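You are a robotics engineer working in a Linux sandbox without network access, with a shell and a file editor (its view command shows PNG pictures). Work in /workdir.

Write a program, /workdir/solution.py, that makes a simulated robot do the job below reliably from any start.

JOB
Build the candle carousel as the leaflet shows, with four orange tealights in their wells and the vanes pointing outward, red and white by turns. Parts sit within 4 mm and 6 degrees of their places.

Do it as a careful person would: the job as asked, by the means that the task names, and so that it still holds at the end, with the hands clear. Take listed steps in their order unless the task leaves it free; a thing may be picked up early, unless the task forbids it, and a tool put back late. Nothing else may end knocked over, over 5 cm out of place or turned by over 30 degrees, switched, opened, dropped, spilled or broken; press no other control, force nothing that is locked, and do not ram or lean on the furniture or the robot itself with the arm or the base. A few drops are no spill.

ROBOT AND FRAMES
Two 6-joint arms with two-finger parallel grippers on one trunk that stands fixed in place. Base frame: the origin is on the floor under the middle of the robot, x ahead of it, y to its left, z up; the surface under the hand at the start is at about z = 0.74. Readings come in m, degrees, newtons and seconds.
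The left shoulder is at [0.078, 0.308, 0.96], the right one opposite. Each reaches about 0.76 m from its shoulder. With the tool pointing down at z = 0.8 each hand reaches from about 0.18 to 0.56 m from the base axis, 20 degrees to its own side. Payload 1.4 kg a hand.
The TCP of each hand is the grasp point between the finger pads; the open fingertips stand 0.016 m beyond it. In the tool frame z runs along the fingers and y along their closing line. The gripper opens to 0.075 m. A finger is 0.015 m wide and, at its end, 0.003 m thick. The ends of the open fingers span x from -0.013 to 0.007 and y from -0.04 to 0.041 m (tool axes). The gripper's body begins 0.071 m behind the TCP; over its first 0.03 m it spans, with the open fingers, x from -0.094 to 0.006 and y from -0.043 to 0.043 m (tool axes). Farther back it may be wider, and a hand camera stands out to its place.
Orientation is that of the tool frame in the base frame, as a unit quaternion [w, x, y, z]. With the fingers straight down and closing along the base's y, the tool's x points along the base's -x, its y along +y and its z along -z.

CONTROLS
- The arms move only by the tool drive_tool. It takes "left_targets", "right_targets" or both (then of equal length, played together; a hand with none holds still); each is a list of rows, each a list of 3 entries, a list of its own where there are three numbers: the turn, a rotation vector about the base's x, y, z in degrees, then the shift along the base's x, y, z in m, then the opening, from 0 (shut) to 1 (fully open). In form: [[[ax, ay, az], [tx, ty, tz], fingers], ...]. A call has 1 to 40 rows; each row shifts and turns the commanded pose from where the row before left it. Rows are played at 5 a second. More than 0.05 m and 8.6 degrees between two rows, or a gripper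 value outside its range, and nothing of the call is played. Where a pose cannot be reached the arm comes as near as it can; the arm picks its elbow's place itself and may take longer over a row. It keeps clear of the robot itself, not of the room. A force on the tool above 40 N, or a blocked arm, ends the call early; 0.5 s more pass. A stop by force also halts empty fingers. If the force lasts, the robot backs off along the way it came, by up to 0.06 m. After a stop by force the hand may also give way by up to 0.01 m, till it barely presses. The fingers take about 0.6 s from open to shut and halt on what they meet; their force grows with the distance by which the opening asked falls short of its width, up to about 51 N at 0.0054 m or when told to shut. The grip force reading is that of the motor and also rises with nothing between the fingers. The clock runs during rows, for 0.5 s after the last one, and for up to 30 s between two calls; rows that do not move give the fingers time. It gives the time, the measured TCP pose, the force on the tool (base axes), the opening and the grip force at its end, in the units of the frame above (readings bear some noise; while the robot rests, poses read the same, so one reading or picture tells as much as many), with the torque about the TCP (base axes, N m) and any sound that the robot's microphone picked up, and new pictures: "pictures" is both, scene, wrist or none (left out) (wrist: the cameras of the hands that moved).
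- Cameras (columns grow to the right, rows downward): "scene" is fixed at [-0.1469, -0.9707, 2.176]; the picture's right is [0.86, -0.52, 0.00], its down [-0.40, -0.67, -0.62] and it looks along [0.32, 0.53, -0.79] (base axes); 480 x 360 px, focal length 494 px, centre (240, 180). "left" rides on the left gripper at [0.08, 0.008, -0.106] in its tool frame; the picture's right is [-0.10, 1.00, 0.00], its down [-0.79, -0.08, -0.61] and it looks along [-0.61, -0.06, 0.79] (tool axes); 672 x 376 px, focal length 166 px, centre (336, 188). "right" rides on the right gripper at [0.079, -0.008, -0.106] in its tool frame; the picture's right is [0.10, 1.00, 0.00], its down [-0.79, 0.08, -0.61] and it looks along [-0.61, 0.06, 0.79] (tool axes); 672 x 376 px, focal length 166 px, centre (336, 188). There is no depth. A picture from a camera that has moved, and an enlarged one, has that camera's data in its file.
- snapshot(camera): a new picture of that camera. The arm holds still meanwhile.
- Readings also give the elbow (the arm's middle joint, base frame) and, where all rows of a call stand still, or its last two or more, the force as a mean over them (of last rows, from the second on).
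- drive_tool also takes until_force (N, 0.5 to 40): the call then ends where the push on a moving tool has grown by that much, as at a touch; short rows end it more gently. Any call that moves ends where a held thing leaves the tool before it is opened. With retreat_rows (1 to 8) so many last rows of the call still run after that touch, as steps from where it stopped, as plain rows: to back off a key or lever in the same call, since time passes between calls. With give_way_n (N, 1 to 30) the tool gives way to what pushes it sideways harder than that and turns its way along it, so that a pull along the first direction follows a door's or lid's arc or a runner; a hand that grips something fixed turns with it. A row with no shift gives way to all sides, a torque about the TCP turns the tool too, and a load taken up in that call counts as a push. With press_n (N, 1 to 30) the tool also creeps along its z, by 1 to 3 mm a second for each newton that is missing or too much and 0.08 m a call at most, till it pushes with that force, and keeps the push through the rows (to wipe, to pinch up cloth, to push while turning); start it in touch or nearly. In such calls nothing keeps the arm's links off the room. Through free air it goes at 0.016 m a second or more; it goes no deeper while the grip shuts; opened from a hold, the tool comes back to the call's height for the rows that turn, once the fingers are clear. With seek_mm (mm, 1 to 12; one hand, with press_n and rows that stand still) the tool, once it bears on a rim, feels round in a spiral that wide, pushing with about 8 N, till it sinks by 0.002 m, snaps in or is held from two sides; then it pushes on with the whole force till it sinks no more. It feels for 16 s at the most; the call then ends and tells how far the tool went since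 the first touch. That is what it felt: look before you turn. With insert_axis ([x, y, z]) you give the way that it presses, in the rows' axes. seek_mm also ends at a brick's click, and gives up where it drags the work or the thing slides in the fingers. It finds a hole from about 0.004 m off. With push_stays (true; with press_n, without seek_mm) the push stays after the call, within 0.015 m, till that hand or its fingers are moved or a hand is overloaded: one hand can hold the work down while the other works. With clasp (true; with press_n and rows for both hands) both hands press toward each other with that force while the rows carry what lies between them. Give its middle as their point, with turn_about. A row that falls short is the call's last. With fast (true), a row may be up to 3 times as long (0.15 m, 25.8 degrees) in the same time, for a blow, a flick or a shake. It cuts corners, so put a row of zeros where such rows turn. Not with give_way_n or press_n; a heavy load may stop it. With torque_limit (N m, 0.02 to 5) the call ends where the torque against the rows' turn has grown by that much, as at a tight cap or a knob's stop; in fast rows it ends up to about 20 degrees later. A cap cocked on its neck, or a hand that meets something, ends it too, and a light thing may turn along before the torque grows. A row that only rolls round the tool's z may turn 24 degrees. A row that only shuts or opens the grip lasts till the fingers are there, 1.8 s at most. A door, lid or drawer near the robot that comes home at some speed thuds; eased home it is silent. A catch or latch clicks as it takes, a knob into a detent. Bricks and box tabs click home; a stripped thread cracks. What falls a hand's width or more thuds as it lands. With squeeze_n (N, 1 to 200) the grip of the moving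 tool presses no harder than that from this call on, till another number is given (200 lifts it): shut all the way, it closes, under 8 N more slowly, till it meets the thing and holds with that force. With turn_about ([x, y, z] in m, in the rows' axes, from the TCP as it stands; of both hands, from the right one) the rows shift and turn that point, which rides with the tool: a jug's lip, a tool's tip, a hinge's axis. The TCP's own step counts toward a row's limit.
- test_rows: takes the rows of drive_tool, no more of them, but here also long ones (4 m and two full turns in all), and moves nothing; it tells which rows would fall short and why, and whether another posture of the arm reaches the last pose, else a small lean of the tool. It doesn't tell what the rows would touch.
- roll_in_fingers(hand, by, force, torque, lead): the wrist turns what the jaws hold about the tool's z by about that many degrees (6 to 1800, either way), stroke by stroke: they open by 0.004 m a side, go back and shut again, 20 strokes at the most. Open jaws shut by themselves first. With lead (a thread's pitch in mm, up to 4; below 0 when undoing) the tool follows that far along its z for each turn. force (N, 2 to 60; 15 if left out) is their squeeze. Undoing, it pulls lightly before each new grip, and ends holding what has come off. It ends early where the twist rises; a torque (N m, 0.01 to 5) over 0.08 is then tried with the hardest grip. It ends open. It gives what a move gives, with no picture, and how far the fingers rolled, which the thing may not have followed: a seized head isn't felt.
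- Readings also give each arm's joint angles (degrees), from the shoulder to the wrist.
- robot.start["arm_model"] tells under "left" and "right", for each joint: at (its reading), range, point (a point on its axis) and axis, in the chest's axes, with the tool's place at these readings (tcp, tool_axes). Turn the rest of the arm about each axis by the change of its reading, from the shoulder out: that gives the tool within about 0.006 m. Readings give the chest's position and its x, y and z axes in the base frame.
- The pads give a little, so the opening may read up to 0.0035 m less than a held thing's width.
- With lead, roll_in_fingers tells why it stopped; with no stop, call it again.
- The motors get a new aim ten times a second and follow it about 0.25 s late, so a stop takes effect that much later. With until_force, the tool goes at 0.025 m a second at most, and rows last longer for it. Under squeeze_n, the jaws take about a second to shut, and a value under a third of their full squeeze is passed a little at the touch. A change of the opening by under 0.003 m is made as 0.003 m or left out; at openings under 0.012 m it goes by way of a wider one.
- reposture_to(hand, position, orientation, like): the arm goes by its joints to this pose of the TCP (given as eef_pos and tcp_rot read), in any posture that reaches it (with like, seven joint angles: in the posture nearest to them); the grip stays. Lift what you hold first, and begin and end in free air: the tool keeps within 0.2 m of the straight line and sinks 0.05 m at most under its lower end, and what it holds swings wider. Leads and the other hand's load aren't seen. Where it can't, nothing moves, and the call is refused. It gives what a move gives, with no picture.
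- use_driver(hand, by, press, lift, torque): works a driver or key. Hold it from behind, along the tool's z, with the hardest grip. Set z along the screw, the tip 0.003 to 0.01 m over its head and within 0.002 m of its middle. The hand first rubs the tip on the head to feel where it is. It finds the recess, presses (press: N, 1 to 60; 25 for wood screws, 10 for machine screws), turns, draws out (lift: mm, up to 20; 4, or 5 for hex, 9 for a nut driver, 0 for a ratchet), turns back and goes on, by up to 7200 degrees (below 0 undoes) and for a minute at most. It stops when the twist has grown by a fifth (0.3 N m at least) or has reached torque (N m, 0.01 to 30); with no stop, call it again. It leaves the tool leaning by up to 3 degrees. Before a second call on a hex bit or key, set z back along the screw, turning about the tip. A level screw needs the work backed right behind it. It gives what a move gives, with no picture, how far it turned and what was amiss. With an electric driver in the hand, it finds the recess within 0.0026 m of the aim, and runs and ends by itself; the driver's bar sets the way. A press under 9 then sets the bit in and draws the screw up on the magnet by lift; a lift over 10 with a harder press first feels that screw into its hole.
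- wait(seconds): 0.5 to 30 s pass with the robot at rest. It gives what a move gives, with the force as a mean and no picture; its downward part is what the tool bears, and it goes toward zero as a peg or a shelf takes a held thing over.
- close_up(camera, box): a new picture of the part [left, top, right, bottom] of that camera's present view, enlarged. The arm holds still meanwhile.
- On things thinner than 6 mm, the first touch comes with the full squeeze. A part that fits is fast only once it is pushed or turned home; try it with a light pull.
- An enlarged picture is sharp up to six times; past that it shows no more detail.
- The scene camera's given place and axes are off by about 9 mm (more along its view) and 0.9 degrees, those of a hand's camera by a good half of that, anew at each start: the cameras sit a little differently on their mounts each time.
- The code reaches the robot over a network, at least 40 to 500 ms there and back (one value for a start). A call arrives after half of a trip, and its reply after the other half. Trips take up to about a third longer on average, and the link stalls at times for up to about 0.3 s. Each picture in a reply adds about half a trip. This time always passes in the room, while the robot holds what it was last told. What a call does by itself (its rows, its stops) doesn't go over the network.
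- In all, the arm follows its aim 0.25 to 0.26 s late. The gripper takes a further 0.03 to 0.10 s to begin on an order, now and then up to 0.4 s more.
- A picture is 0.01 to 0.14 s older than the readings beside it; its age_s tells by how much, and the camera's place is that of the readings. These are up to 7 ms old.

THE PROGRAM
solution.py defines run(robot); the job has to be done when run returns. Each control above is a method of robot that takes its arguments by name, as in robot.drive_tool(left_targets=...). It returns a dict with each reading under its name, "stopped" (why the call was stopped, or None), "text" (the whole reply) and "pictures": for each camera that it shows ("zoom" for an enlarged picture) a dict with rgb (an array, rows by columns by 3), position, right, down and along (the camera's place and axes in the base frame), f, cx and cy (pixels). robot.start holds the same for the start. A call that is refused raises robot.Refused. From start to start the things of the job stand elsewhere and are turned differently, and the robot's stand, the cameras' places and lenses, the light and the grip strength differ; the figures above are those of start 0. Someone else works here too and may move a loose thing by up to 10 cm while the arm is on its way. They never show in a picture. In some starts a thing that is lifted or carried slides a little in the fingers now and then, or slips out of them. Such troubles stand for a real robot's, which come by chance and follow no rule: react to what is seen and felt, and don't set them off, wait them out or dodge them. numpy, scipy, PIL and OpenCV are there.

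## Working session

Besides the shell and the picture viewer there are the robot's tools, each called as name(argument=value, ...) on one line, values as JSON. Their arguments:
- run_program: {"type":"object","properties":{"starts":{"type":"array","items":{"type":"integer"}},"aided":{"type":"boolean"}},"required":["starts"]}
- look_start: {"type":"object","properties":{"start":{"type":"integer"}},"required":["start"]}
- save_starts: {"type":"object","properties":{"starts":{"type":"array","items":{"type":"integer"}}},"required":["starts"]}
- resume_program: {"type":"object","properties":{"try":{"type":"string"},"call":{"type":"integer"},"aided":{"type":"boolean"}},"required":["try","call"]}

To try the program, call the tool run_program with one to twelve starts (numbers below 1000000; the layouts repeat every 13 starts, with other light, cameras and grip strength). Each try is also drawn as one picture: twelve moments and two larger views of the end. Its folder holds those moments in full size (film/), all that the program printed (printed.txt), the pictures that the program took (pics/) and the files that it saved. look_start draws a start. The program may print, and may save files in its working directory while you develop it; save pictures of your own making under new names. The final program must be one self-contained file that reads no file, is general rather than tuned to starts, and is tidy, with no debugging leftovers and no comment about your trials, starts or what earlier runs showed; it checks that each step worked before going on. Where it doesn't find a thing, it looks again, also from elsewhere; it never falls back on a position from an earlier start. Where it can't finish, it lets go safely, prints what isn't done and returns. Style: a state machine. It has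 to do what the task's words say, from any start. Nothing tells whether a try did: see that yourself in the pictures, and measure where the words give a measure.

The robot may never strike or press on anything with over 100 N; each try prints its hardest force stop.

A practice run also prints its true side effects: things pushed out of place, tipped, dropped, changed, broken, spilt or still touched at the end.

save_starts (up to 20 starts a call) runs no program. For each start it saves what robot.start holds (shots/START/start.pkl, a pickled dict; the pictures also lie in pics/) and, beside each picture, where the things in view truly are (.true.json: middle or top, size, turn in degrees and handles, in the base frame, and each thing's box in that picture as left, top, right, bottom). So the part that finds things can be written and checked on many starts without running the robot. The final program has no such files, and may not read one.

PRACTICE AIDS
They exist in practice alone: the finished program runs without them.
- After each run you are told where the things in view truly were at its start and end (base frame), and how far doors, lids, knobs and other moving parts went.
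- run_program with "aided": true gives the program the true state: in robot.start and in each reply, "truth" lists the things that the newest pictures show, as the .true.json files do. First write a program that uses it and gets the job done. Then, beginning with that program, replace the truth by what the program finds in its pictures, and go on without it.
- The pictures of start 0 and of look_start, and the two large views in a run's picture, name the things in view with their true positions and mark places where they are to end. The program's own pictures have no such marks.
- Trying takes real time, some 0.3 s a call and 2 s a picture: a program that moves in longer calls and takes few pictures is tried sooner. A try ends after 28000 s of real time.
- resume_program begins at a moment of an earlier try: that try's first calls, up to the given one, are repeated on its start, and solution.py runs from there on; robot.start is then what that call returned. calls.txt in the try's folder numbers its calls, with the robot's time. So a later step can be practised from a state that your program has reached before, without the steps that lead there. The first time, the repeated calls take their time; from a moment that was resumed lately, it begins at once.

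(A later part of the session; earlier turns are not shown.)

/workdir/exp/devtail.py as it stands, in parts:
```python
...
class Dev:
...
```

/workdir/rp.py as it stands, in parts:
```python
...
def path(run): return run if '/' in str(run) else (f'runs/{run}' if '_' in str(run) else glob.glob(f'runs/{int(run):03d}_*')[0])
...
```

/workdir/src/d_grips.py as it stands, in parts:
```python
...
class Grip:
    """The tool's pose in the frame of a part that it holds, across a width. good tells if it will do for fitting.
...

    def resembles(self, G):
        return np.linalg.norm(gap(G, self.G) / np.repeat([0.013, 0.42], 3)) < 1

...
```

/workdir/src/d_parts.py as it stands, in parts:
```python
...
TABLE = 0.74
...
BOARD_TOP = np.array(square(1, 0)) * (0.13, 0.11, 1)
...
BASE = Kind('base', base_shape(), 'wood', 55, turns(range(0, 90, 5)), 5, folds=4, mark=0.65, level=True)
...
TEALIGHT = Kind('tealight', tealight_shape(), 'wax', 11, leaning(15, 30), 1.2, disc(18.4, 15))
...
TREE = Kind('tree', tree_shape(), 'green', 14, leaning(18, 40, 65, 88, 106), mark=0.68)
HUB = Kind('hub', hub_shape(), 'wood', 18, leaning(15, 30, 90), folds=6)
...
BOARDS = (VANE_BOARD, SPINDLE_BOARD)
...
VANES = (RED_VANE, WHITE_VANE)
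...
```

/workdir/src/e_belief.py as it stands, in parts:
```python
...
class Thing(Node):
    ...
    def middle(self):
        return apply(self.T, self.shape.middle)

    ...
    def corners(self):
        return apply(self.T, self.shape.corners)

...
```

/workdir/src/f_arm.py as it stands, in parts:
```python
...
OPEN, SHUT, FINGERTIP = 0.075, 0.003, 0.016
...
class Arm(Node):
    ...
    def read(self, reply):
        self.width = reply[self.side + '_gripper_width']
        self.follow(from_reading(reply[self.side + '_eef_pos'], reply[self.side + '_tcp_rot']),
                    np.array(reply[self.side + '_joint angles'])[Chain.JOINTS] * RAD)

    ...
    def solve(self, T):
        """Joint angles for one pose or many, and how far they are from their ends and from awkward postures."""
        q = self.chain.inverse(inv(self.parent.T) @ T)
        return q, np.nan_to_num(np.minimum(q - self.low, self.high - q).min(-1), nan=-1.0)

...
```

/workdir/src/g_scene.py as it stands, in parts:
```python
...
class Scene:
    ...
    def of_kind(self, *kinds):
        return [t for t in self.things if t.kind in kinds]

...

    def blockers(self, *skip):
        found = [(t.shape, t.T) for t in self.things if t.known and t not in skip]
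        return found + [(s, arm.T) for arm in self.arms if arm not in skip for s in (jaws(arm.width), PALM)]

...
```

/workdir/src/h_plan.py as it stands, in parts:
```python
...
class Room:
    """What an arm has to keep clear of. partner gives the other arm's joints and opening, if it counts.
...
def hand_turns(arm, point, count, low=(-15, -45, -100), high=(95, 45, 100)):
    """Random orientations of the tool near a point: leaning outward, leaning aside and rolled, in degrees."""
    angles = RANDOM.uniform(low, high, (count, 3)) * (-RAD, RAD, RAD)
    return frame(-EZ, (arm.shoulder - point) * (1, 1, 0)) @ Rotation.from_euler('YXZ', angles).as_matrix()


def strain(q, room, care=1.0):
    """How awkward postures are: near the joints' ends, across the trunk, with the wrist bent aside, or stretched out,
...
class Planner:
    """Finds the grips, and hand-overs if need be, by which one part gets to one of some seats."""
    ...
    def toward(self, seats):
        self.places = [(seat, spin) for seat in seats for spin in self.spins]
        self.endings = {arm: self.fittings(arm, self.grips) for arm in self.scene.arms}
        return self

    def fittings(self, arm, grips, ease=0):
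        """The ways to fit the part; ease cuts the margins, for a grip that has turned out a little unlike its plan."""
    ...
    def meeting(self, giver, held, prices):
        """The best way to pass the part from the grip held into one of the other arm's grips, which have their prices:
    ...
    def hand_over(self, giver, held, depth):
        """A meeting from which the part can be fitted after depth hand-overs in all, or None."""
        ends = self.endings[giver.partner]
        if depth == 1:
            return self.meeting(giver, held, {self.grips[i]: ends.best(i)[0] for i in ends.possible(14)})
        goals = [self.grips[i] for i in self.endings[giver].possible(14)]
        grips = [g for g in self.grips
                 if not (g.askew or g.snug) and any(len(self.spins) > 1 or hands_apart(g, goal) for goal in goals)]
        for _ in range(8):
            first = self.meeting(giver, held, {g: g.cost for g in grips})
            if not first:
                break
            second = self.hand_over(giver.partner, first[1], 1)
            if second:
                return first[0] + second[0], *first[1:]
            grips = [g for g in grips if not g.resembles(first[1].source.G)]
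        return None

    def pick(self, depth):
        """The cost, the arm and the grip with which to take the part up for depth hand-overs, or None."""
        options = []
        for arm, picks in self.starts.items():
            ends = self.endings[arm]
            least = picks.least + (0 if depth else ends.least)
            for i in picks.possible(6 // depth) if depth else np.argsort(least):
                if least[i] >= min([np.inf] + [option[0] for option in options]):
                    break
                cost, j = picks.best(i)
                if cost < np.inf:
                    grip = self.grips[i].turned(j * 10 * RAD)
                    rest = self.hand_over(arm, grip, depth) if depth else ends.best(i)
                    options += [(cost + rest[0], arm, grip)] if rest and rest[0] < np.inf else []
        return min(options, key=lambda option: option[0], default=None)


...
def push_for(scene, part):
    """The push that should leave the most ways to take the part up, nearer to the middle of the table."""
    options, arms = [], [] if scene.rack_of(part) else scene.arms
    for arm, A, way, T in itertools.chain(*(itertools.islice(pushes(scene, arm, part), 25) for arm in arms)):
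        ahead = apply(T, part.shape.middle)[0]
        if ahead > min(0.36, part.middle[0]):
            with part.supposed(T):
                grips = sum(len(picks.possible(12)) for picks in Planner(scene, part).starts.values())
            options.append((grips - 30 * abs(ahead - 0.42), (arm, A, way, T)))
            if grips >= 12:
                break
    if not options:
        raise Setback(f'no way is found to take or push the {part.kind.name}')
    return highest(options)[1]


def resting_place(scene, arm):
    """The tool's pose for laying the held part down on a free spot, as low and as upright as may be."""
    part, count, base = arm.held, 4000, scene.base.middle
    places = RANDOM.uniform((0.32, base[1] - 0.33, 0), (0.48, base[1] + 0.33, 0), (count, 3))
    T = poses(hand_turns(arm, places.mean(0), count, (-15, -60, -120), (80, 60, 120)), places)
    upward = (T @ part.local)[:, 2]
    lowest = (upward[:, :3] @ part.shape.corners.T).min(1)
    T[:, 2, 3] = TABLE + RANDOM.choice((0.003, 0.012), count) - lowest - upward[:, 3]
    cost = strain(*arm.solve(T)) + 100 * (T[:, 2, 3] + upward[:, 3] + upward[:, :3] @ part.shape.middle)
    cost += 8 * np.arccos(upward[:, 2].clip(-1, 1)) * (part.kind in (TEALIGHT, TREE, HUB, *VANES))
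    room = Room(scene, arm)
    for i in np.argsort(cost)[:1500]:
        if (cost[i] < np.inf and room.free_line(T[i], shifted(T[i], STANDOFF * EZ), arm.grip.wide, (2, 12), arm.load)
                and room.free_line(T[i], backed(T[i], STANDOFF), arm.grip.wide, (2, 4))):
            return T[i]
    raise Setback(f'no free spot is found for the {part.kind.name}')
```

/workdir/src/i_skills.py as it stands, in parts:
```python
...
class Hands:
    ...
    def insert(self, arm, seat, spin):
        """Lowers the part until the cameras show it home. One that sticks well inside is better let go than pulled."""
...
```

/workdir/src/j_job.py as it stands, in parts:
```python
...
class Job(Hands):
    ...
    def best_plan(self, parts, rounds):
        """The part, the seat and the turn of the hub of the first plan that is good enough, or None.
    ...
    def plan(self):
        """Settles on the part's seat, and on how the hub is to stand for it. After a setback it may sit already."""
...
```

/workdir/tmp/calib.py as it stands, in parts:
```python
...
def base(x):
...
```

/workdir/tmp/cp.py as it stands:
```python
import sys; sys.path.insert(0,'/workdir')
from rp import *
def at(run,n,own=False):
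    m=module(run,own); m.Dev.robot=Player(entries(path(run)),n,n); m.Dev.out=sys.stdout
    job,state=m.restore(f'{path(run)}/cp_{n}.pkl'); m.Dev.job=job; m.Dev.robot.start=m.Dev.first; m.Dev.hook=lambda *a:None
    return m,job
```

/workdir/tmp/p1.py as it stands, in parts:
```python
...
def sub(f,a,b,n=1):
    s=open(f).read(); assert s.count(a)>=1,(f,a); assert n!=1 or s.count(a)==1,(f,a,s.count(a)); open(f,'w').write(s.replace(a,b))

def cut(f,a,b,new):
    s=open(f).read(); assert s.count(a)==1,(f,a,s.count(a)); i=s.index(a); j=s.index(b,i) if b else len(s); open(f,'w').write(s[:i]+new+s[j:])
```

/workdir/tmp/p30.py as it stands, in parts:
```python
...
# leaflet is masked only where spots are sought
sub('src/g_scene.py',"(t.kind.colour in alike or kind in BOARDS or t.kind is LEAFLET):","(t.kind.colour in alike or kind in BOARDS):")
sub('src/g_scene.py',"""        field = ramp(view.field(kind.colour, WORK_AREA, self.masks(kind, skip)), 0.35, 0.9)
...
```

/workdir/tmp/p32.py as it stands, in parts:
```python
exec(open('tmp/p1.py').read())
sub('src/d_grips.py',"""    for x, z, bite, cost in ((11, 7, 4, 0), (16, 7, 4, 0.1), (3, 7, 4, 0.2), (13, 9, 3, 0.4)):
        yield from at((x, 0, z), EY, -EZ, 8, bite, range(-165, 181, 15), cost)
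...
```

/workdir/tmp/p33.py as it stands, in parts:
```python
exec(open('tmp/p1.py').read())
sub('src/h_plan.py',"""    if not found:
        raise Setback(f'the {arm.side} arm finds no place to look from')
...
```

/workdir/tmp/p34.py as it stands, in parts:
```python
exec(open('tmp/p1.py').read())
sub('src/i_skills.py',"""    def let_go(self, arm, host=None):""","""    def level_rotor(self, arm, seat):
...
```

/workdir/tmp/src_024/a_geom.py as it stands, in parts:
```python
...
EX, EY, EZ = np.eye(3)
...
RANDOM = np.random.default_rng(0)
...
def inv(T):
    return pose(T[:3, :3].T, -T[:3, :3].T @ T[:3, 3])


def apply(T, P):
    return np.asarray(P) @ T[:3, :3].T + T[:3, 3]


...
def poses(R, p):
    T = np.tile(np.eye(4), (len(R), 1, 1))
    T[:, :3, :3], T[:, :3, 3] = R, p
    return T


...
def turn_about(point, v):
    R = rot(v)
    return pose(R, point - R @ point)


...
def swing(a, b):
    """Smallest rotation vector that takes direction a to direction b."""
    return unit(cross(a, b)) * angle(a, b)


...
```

```bash
cd /workdir && cat > tmp/e1.py <<'EOF'
exec(open('tmp/p1.py').read())
sub('src/d_grips.py','''    def resembles(self, G):''','''    def squared(self):
        """What a grip that is a little askew becomes once the pads have turned the part."""
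        if not (self.askew and self.good):
            return self
        pinch, closing = apply(self.G, (FINGERTIP - 0.004) * EZ), self.G[:3, 1]
        return Grip(turn_about(pinch, swing(closing, np.sign(closing[1]) * EY)) @ self.G, self.width, self.cost)

    def resembles(self, G):''')
sub('src/h_plan.py','''        self.endings = {arm: self.fittings(arm, self.grips) for arm in self.scene.arms}''',
'''        grips = [grip.squared() for grip in self.grips]
        self.endings = {arm: self.fittings(arm, grips) for arm in self.scene.arms}''')
sub('src/g_scene.py','''    def blockers(self, *skip):''','''    def safe_edge(self):
        """From which x on a thing lies well on the table: the boards and the base stand back from its near edge."""
        return max(t.middle[0] for t in self.of_kind(BASE, *BOARDS) if t.seen) - BOARD_TOP[:, 0].max()

    def blockers(self, *skip):''')
sub('src/h_plan.py','''        if ahead > min(0.36, part.middle[0]):''','''        if ahead > min(scene.safe_edge() + 0.03, part.middle[0]):''')
cut('src/h_plan.py','def resting_place(scene, arm):','    room = Room(scene, arm)\n    for i in np.argsort(cost)[:1500]','''def resting_place(scene, arm):
    """The tool's pose for laying the held part down on a free spot, as low and as upright as may be."""
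    part, count, edge, y = arm.held, 6000, scene.safe_edge(), scene.base.middle[1]
    places = RANDOM.uniform((edge, y - 0.33, 0), (edge + 0.18, y + 0.33, 0), (count, 3))
    T = poses(hand_turns(arm, places.mean(0), count, (-15, -60, -120), (80, 60, 120)), places)
    P = T @ part.local
    nearest, _, lowest = ((P[:, :3, :3] @ part.shape.corners.T).min(2) + P[:, :3, 3]).T
    rise = TABLE + RANDOM.choice((0.003, 0.012), count) - lowest
    T[:, 2, 3] += rise
    cost = strain(*arm.solve(T)) + 100 * (P[:, 2, :3] @ part.shape.middle + P[:, 2, 3] + rise)
    cost += 8 * np.arccos(P[:, 2, 2].clip(-1, 1)) * (part.kind in (TEALIGHT, TREE, HUB, *VANES))
    cost[nearest < edge] = np.inf
''')
EOF
./py tmp/e1.py; ./py build.py dev; cat > tmp/rest.py <<'EOF'
import sys,re,time; sys.path.insert(0,'/workdir/tmp')
from cp import *
for run in sys.argv[1:]:
    ns=[int(l.split()[0]) for l in open(f'/workdir/runs/{run}/notes.txt') if ' state CARRY' in l]
    for n in ns:
        m,job=at(run,n); np=m.np; arm,part=job.arm,job.part; t=time.time()
        try:
            T=m.resting_place(job.scene,arm); P=T@part.local; C=m.apply(P,part.shape.corners)
            print(run,n,arm.side,part.kind.name,'edge %.3f'%job.scene.safe_edge(),'mid',m.apply(P,part.shape.middle)*1e3,'minx %.3f'%C[:,0].min(),'tilt %.0f'%np.degrees(np.arccos(P[2,2])),'%.1fs'%(time.time()-t),flush=True)
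        except m.Setback as e: print(run,n,arm.side,part.kind.name,'FAIL',e,'%.1fs'%(time.time()-t),flush=True)
EOF
./py tmp/rest.py 036_start2048 036_start2044 036_start2021 2>&1 | cut -c1-150
```

```text
dev 2948 lines
036_start2048 65 left tealight edge 0.402 mid [484.81 121.75 751.4 ] minx 0.466 tilt 3 0.0s
036_start2048 110 left tealight edge 0.402 mid [534.07 151.1  760.76] minx 0.515 tilt 4 0.1s
036_start2048 168 left tealight edge 0.401 mid [530.33 144.27 751.26] minx 0.511 tilt 3 0.0s
036_start2048 215 left tealight edge 0.401 mid [476.93 163.11 752.51] minx 0.458 tilt 7 0.1s
036_start2048 277 left spindle edge 0.401 mid [458.3  172.35 766.98] minx 0.439 tilt 73 0.2s
036_start2048 319 left tree edge 0.401 mid [502.82 204.33 790.2 ] minx 0.478 tilt 1 0.1s
036_start2048 364 left hub edge 0.401 mid [539.66 123.18 760.31] minx 0.510 tilt 5 0.0s
036_start2048 410 right white vane edge 0.401 mid [ 528.35 -199.73  770.89] minx 0.485 tilt 4 0.1s
036_start2048 487 right white vane edge 0.401 mid [ 445.17 -349.46  764.37] minx 0.425 tilt 7 0.0s
036_start2048 501 left white vane edge 0.401 mid [540.49 140.79 768.12] minx 0.523 tilt 52 0.2s
036_start2048 518 right white vane edge 0.401 mid [ 462.34 -242.42  765.59] minx 0.418 tilt 4 0.1s
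036_start2048 597 right red vane edge 0.401 mid [ 592.16 -103.03  767.19] minx 0.552 tilt 5 0.1s
036_start2048 650 right red vane edge 0.401 mid [ 460.48 -124.57  756.59] minx 0.416 tilt 5 0.0s
036_start2048 663 left red vane edge 0.401 mid [543.37 166.94 773.47] minx 0.527 tilt 52 0.2s
036_start2048 678 right red vane edge 0.401 mid [ 511.74 -209.27  771.02] minx 0.468 tilt 5 0.1s
036_start2048 740 right white vane edge 0.401 mid [ 522.28 -120.18  769.8 ] minx 0.478 tilt 6 0.1s
036_start2048 754 left white vane edge 0.401 mid [571.77 141.58 765.55] minx 0.528 tilt 51 0.2s
036_start2048 769 right white vane edge 0.401 mid [ 472.42 -201.28  768.39] minx 0.429 tilt 3 0.1s
036_start2048 820 right red vane edge 0.401 mid [ 503.66 -351.94  769.96] minx 0.462 tilt 3 0.1s
036_start2048 833 left red vane edge 0.401 mid [524.06 304.39 778.18] minx 0.505 tilt 68 0.7s
036_start2048 855 right red vane edge 0.401 mid [ 441.22 -130.65  775.98] minx 0.404 tilt 77 0.1s
036_start2048 868 left red vane edge 0.401 mid [497.85 343.59 767.95] minx 0.453 tilt 55 0.2s
036_start2048 883 right red vane edge 0.401 mid [ 472.46 -160.19  770.33] minx 0.450 tilt 4 0.1s
036_start2048 931 left finial edge 0.401 mid [436.17 169.31 757.68] minx 0.417 tilt 59 0.1s
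036_start2044 76 left tealight edge 0.406 mid [586.51 202.19 752.41] minx 0.567 tilt 6 0.0s
036_start2044 126 left tealight edge 0.406 mid [587.17 205.11 752.53] minx 0.568 tilt 7 0.0s
036_start2044 177 left tealight edge 0.406 mid [451.   219.3  751.34] minx 0.432 tilt 3 0.0s
036_start2044 220 left tealight edge 0.406 mid [469.84 236.78 750.89] minx 0.451 tilt 2 0.0s
036_start2044 289 left spindle edge 0.406 mid [454.61 201.5  767.41] minx 0.435 tilt 73 0.4s
036_start2044 332 left tree edge 0.406 mid [563.15 267.53 781.49] minx 0.538 tilt 3 0.1s
036_start2044 383 left hub edge 0.406 mid [508.95 374.17 768.62] minx 0.479 tilt 3 0.1s
036_start2044 422 left white vane edge 0.405 mid [524.82 242.63 760.18] minx 0.482 tilt 6 0.1s
036_start2044 491 left white vane edge 0.405 mid [528.62 230.47 757.04] minx 0.484 tilt 3 0.0s
036_start2044 541 left red vane edge 0.405 mid [595.3  294.18 758.45] minx 0.558 tilt 3 0.0s
036_start2044 555 right red vane edge 0.405 mid [525.17 284.82 767.76] minx 0.481 tilt 3 0.1s
036_start2044 569 left red vane edge 0.405 mid [517.35 260.36 754.53] minx 0.472 tilt 8 0.0s
036_start2044 620 right red vane edge 0.405 mid [ 473.73 -220.07  764.1 ] minx 0.429 tilt 6 0.1s
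036_start2044 633 left red vane edge 0.405 mid [516.02 179.74 775.85] minx 0.479 tilt 46 0.2s
036_start2044 651 right red vane edge 0.405 mid [ 460.   -217.05  767.16] minx 0.415 tilt 1 0.0s
036_start2044 717 right red vane edge 0.405 mid [ 489.35 -103.92  769.31] minx 0.450 tilt 5 0.1s
036_start2044 732 left red vane edge 0.405 mid [562.48 304.57 772.41] minx 0.542 tilt 70 0.6s
036_start2044 745 right red vane edge 0.405 mid [457.33 -59.58 772.58] minx 0.422 tilt 7 0.1s
036_start2044 759 left red vane edge 0.405 mid [484.63 298.41 762.29] minx 0.450 tilt 5 0.1s
036_start2044 802 right white vane edge 0.405 mid [ 433.91 -204.43  767.57] minx 0.408 tilt 8 0.1s
036_start2044 818 left white vane edge 0.405 mid [553.43 388.79 770.23] minx 0.534 tilt 54 0.2s
036_start2044 831 right white vane edge 0.405 mid [478.1  -69.26 768.01] minx 0.433 tilt 6 0.1s
036_start2044 866 right white vane edge 0.405 mid [ 514.5  -126.15  770.87] minx 0.472 tilt 6 0.1s
036_start2044 915 left finial edge 0.405 mid [572.05 252.64 759.44] minx 0.557 tilt 54 0.1s
036_start2021 75 left tealight edge 0.289 mid [420.14 154.67 750.86] minx 0.401 tilt 2 0.0s
036_start2021 125 left tealight edge 0.290 mid [448.71 147.72 751.99] minx 0.430 tilt 5 0.0s
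036_start2021 167 left tealight edge 0.290 mid [405.22 152.69 751.99] minx 0.386 tilt 5 0.0s
036_start2021 213 left tealight edge 0.290 mid [426.12 -96.42 751.78] minx 0.407 tilt 4 0.1s
036_start2021 257 left spindle edge 0.290 mid [415.68 143.18 773.45] minx 0.354 tilt 67 0.4s
036_start2021 298 left tree edge 0.290 mid [396.04 284.58 790.56] minx 0.370 tilt 3 0.1s
036_start2021 348 left hub edge 0.290 mid [444.23 146.42 760.8 ] minx 0.413 tilt 6 0.0s
036_start2021 450 right white vane edge 0.290 mid [470.53 -95.57 763.48] minx 0.436 tilt 7 0.1s
036_start2021 489 right red vane edge 0.290 mid [415.6  -92.84 761.94] minx 0.373 tilt 6 0.1s
036_start2021 538 right white vane edge 0.290 mid [ 379.23 -204.89  766.97] minx 0.335 tilt 1 0.1s
036_start2021 592 right red vane edge 0.290 mid [ 359.32 -205.19  763.82] minx 0.314 tilt 6 0.1s
036_start2021 660 right red vane edge 0.290 mid [ 436.66 -191.53  766.88] minx 0.392 tilt 4 0.1s
036_start2021 701 right white vane edge 0.290 mid [ 425.53 -329.91  768.49] minx 0.385 tilt 1 0.1s
036_start2021 714 left white vane edge 0.290 mid [472.   195.76 776.92] minx 0.436 tilt 32 0.1s
036_start2021 727 right white vane edge 0.290 mid [ 433.54 -212.35  764.11] minx 0.391 tilt 6 0.1s
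036_start2021 780 left finial edge 0.290 mid [370.14 173.46 757.4 ] minx 0.349 tilt 60 0.1s
```

```bash
cd /workdir && cat > tmp/e1.py <<'EOF'
exec(open('tmp/p1.py').read())
sub('src/h_plan.py','''    cost[nearest < edge] = np.inf
''','''    cost += np.where(nearest > edge, 8 * (nearest - edge), np.inf)
''')
EOF
./py tmp/e1.py; ./py build.py dev; cat > tmp/pl.py <<'EOF'
import sys,re,time; sys.path.insert(0,'/workdir/tmp')
from cp import *
for run in sys.argv[1:]:
    L=open(f'/workdir/runs/{run}/notes.txt').read().split('\n')
    for i,l in enumerate(L):
        if ' state PLAN' in l and 'vane' in l:
            n=int(l.split()[0]); m,job=at(run,n); t=time.time(); got=[]
            m.Dev.hook=lambda tag,*a: got.append(a) if tag=='plan' else None
            m.Dev.out=open('/dev/null','w')
            job.seat=None
            p=job.best_plan([job.part],job.ROUNDS)
            print(run,L[i+1],'| new',got[-1:] ,'%.1fs'%(time.time()-t),flush=True)
EOF
(./py tmp/pl.py 033_start1506 036_start2048 036_start2035 036_start2024 > tmp/pl1.txt 2>&1 &) ; ./py tmp/pl.py 036_start2044 036_start2031 036_start2019 036_start2025 | cut -c1-150; sleep 20; cut -c1-150 tmp/pl1.txt
```

```text
dev 2948 lines
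036_start2044 411 plan white vane 0 1.55 0 | new [('white vane', 0, np.float64(1.55), 0)] 0.3s
036_start2044 465 plan white vane 0 1.01 30 | new [('white vane', 0, np.float64(1.01), 30)] 0.4s
036_start2044 529 plan red vane 2 3.92 0 | new [('red vane', 2, np.float64(4.01), 0)] 4.3s
036_start2044 606 plan red vane 2 5.04 0 | new [('red vane', 2, np.float64(4.77), 0)] 3.3s
036_start2044 686 plan red vane 2 10.55 90 | new [('red vane', 2, np.float64(10.45), 90)] 2.9s
036_start2044 790 plan white vane 2 9.57 0 | new [('white vane', 2, np.float64(9.72), 0)] 2.6s
036_start2031 442 plan white vane 0 0.87 60 | new [('white vane', 0, np.float64(0.37), 0)] 0.3s
036_start2031 491 plan white vane 0 1.21 90 | new [('white vane', 0, np.float64(1.21), 90)] 0.6s
036_start2031 569 plan red vane 2 3.72 0 | new [('red vane', 2, np.float64(4.32), 0)] 4.3s
036_start2031 656 plan red vane 2 5.17 0 | new [('red vane', 2, np.float64(5.22), 0)] 3.2s
036_start2031 738 plan red vane 2 11.35 90 | new [('red vane', 2, np.float64(11.44), 90)] 2.4s
036_start2031 754 plan red vane 2 10.04 120 | new [('red vane', 2, np.float64(10.12), 120)] 2.7s
036_start2031 821 plan white vane 2 8.52 -30 | new [('white vane', 2, np.float64(9.02), -30)] 2.6s
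036_start2031 922 plan red vane 0 4.43 30 | new [('red vane', 0, np.float64(4.43), 30)] 1.3s
036_start2019 395 plan red vane 0 2.05 0 | new [('red vane', 0, np.float64(2.05), 0)] 0.4s
036_start2019 442 plan white vane 2 4.85 30 | new [('white vane', 2, np.float64(4.88), 30)] 8.8s
036_start2019 526 plan red vane 1 3.82 0 | new [('red vane', 1, np.float64(3.7), 0)] 0.9s
036_start2019 596 plan white vane 0 4.62 90 | new [('white vane', 0, np.float64(4.62), 90)] 5.5s
036_start2019 671 plan white vane 2 5.31 60 | new [('white vane', 2, np.float64(5.28), 60)] 2.7s
036_start2019 784 state DISLODGE red vane clock None real 1568 cpu 101 | new [] 3.8s
036_start2019 792 plan red vane 2 7.44 0 | new [('red vane', 2, np.float64(8.25), 0)] 4.9s
036_start2025 407 plan white vane 0 0.55 60 | new [('white vane', 0, np.float64(0.05), 0)] 0.4s
036_start2025 479 plan white vane 0 2.7 -30 | new [('white vane', 0, np.float64(2.7), -30)] 0.9s
036_start2025 554 plan red vane 2 4.94 0 | new [('red vane', 2, np.float64(4.94), 0)] 11.1s
036_start2025 635 plan white vane 2 5.17 30 | new [('white vane', 2, np.float64(5.09), 30)] 3.6s
036_start2025 738 plan red vane 0 6.17 60 | new [('red vane', 0, np.float64(6.17), 60)] 3.8s
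036_start2025 876 plan red vane 2 5.12 120 | new [('red vane', 2, np.float64(5.12), 120)] 5.1s
033_start1506 440 plan white vane 0 1.44 0 | new [('white vane', 0, np.float64(1.44), 0)] 0.3s
033_start1506 512 plan red vane 1 4.11 0 | new [('red vane', 1, np.float64(3.96), 0)] 1.1s
033_start1506 591 plan red vane 0 5.18 -60 | new [('red vane', 0, np.float64(5.18), -60)] 2.4s
033_start1506 667 plan white vane 0 0.86 0 | new [('white vane', 0, np.float64(0.86), 0)] 0.3s
033_start1506 721 plan white vane 2 8.58 90 | new [('white vane', 2, np.float64(8.39), 120)] 2.9s
033_start1506 850 plan red vane 2 6.26 0 | new [('red vane', 2, np.float64(6.28), 0)] 2.5s
033_start1506 991 plan red vane 0 5.8 -30 | new [('red vane', 0, np.float64(5.53), -30)] 3.0s
036_start2048 399 plan white vane 0 1.2 0 | new [('white vane', 0, np.float64(1.2), 0)] 0.4s
036_start2048 448 plan white vane 0 1.71 -90 | new [('white vane', 0, np.float64(1.71), -90)] 0.6s
036_start2048 556 plan red vane 0 2.18 -150 | new [('red vane', 0, np.float64(2.18), -150)] 1.0s
036_start2048 627 plan red vane 2 6.4 30 | new [('red vane', 2, np.float64(6.42), 30)] 4.8s
036_start2048 728 plan white vane 2 6.45 0 | new [('white vane', 2, np.float64(8.15), -30)] 3.1s
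036_start2048 796 plan red vane 2 8.47 -60 | new [('red vane', 2, np.float64(8.12), -60)] 4.9s
036_start2048 846 plan red vane 1 5.06 0 | new [('red vane', 1, np.float64(5.22), -30)] 3.7s
036_start2035 428 plan white vane 0 0.87 0 | new [('white vane', 0, np.float64(0.87), 0)] 0.4s
036_start2035 472 plan white vane 0 3.01 -30 | new [('white vane', 0, np.float64(3.01), -30)] 0.7s
036_start2035 541 plan red vane 0 2.1 -90 | new [('red vane', 0, np.float64(2.1), -90)] 1.2s
036_start2035 604 plan red vane 2 6.41 -60 | new [('red vane', 2, np.float64(6.37), -60)] 5.1s
036_start2035 709 plan white vane 2 9.93 0 | new [('white vane', 2, np.float64(7.31), 60)] 2.9s
036_start2035 786 plan red vane 2 10.74 30 | new [('red vane', 2, np.float64(7.93), 120)] 4.6s
036_start2024 434 plan white vane 0 0.73 0 | new [('white vane', 0, np.float64(0.73), 0)] 0.3s
036_start2024 483 plan red vane 0 1.11 0 | new [('red vane', 0, np.float64(1.11), 0)] 0.4s
036_start2024 526 plan white vane 0 0.97 0 | new [('white vane', 0, np.float64(0.97), 0)] 0.3s
036_start2024 571 plan white vane 2 5.58 0 | new [('white vane', 2, np.float64(4.94), 0)] 3.3s
036_start2024 645 plan red vane 2 6.42 0 | new [('red vane', 2, np.float64(4.95), 0)] 6.6s
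036_start2024 737 plan red vane 2 6.71 0 | new [('red vane', 2, np.float64(7.05), 0)] 7.6s
036_start2024 750 plan red vane 2 5.27 0 | new [('red vane', 2, np.float64(4.59), 0)] 5.0s
```

```bash
cd /workdir && cat > tmp/ca.py <<'EOF'
import sys,re,time; sys.path.insert(0,'/workdir/tmp')
from cp import *
for run,n in [('033_start1506',861),('033_start1506',891),('033_start1506',921),('033_start1506',764),('032_start1402',871),('032_start1414',659),('032_start1414',686),('033_start1503',892),('033_start1511',777),('036_start2019',697),('036_start2024',654),('036_start2024',668),('036_start2035',809),('036_start2044',717),('036_start2044',732),('036_start2048',820),('036_start2048',833)]:
    m,job=at(run,n); np=m.np; t=time.time()
    arm,part=job.arm,job.part
    square = arm.grip.askew and abs(part.local[1, 1]) > 0.99
    held = m.Grip(m.inv(part.local), min(arm.grip.width, arm.width + 0.003), good=arm.grip.good or square)
    p=m.Planner(job.scene,part).toward(job.seats); out=[]
    for d in (1,2):
        r=p.hand_over(arm,held,d); out.append(r and (round(r[0],1),r[1].G[:3,3].round(3)*1e3))
    print(run,n,arm.side,out,'%.1fs'%(time.time()-t),flush=True)
EOF
./py tmp/ca.py; cat > tmp/e1.py <<'EOF'
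exec(open('tmp/p1.py').read())
cut('src/h_plan.py','''        for _ in range(8):
            first = self.meeting''','    def pick(self, depth):','''        plans = []
        for _ in range(8):
            first = self.meeting(giver, held, {g: g.cost for g in grips})
            if not first or any(plan[0] < first[0] + 4 for plan in plans):
                break
            if second := self.hand_over(giver.partner, first[1], 1):
                plans.append((first[0] + second[0], *first[1:]))
            grips = [g for g in grips if not g.resembles(first[1].source.G)]
        return min(plans, key=lambda plan: plan[0], default=None)

''')
EOF
./py tmp/e1.py; ./py build.py dev; ./py tmp/ca.py
```

```text
033_start1506 861 right [None, (np.float64(5.7), array([ 70., -13.,  -1.]))] 0.7s
033_start1506 891 right [None, (np.float64(4.6), array([ 70., -13.,  -1.]))] 0.7s
033_start1506 921 right [None, (np.float64(4.6), array([ 70., -13.,  -1.]))] 0.7s
033_start1506 764 right [None, (np.float64(5.0), array([ 68., -14.,  -2.]))] 0.8s
032_start1402 871 right [None, (np.float64(4.6), array([ 68., -14.,  -2.]))] 0.8s
032_start1414 659 right [None, (np.float64(13.1), array([81., -2.,  5.]))] 0.9s
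032_start1414 686 right [None, (np.float64(12.8), array([81., -2.,  5.]))] 1.0s
033_start1503 892 right [None, (np.float64(4.8), array([ 70., -13.,  -1.]))] 0.7s
033_start1511 777 right [None, (np.float64(12.7), array([ 70., -13.,  -1.]))] 0.8s
036_start2019 697 right [None, None] 0.5s
036_start2024 654 right [None, (np.float64(11.3), array([ 61., -14.,  -2.]))] 0.9s
036_start2024 668 left [None, (np.float64(9.4), array([  0.,  12., -16.]))] 1.1s
036_start2035 809 right [None, None] 0.5s
036_start2044 717 right [None, None] 0.4s
036_start2044 732 left [None, (np.float64(10.6), array([68., 14., 14.]))] 0.9s
036_start2048 820 right [None, (np.float64(8.9), array([  0.,   6., -21.]))] 0.7s
036_start2048 833 left [(np.float64(8.8), array([21., -1., 16.])), None] 0.4s
dev 2948 lines
033_start1506 861 right [None, (np.float64(5.7), array([ 70., -13.,  -1.]))] 0.7s
033_start1506 891 right [None, (np.float64(4.6), array([ 70., -13.,  -1.]))] 0.7s
033_start1506 921 right [None, (np.float64(4.6), array([ 70., -13.,  -1.]))] 0.7s
033_start1506 764 right [None, (np.float64(5.0), array([ 68., -14.,  -2.]))] 0.8s
032_start1402 871 right [None, (np.float64(4.6), array([ 68., -14.,  -2.]))] 0.8s
032_start1414 659 right [None, (np.float64(12.3), array([81.,  2.,  8.]))] 1.5s
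032_start1414 686 right [None, (np.float64(12.5), array([80.,  3.,  8.]))] 1.1s
033_start1503 892 right [None, (np.float64(4.8), array([ 70., -13.,  -1.]))] 0.8s
033_start1511 777 right [None, (np.float64(12.7), array([ 70., -13.,  -1.]))] 1.0s
036_start2019 697 right [None, None] 0.5s
036_start2024 654 right [None, (np.float64(7.2), array([79., -5.,  4.]))] 1.5s
036_start2024 668 left [None, (np.float64(9.4), array([  0.,  12., -16.]))] 1.1s
036_start2035 809 right [None, None] 0.4s
036_start2044 717 right [None, None] 0.4s
036_start2044 732 left [None, (np.float64(10.6), array([68., 14., 14.]))] 0.9s
036_start2048 820 right [None, (np.float64(6.2), array([ 70., -13.,  -1.]))] 0.8s
036_start2048 833 left [(np.float64(8.8), array([21., -1., 16.])), None] 0.4s
```

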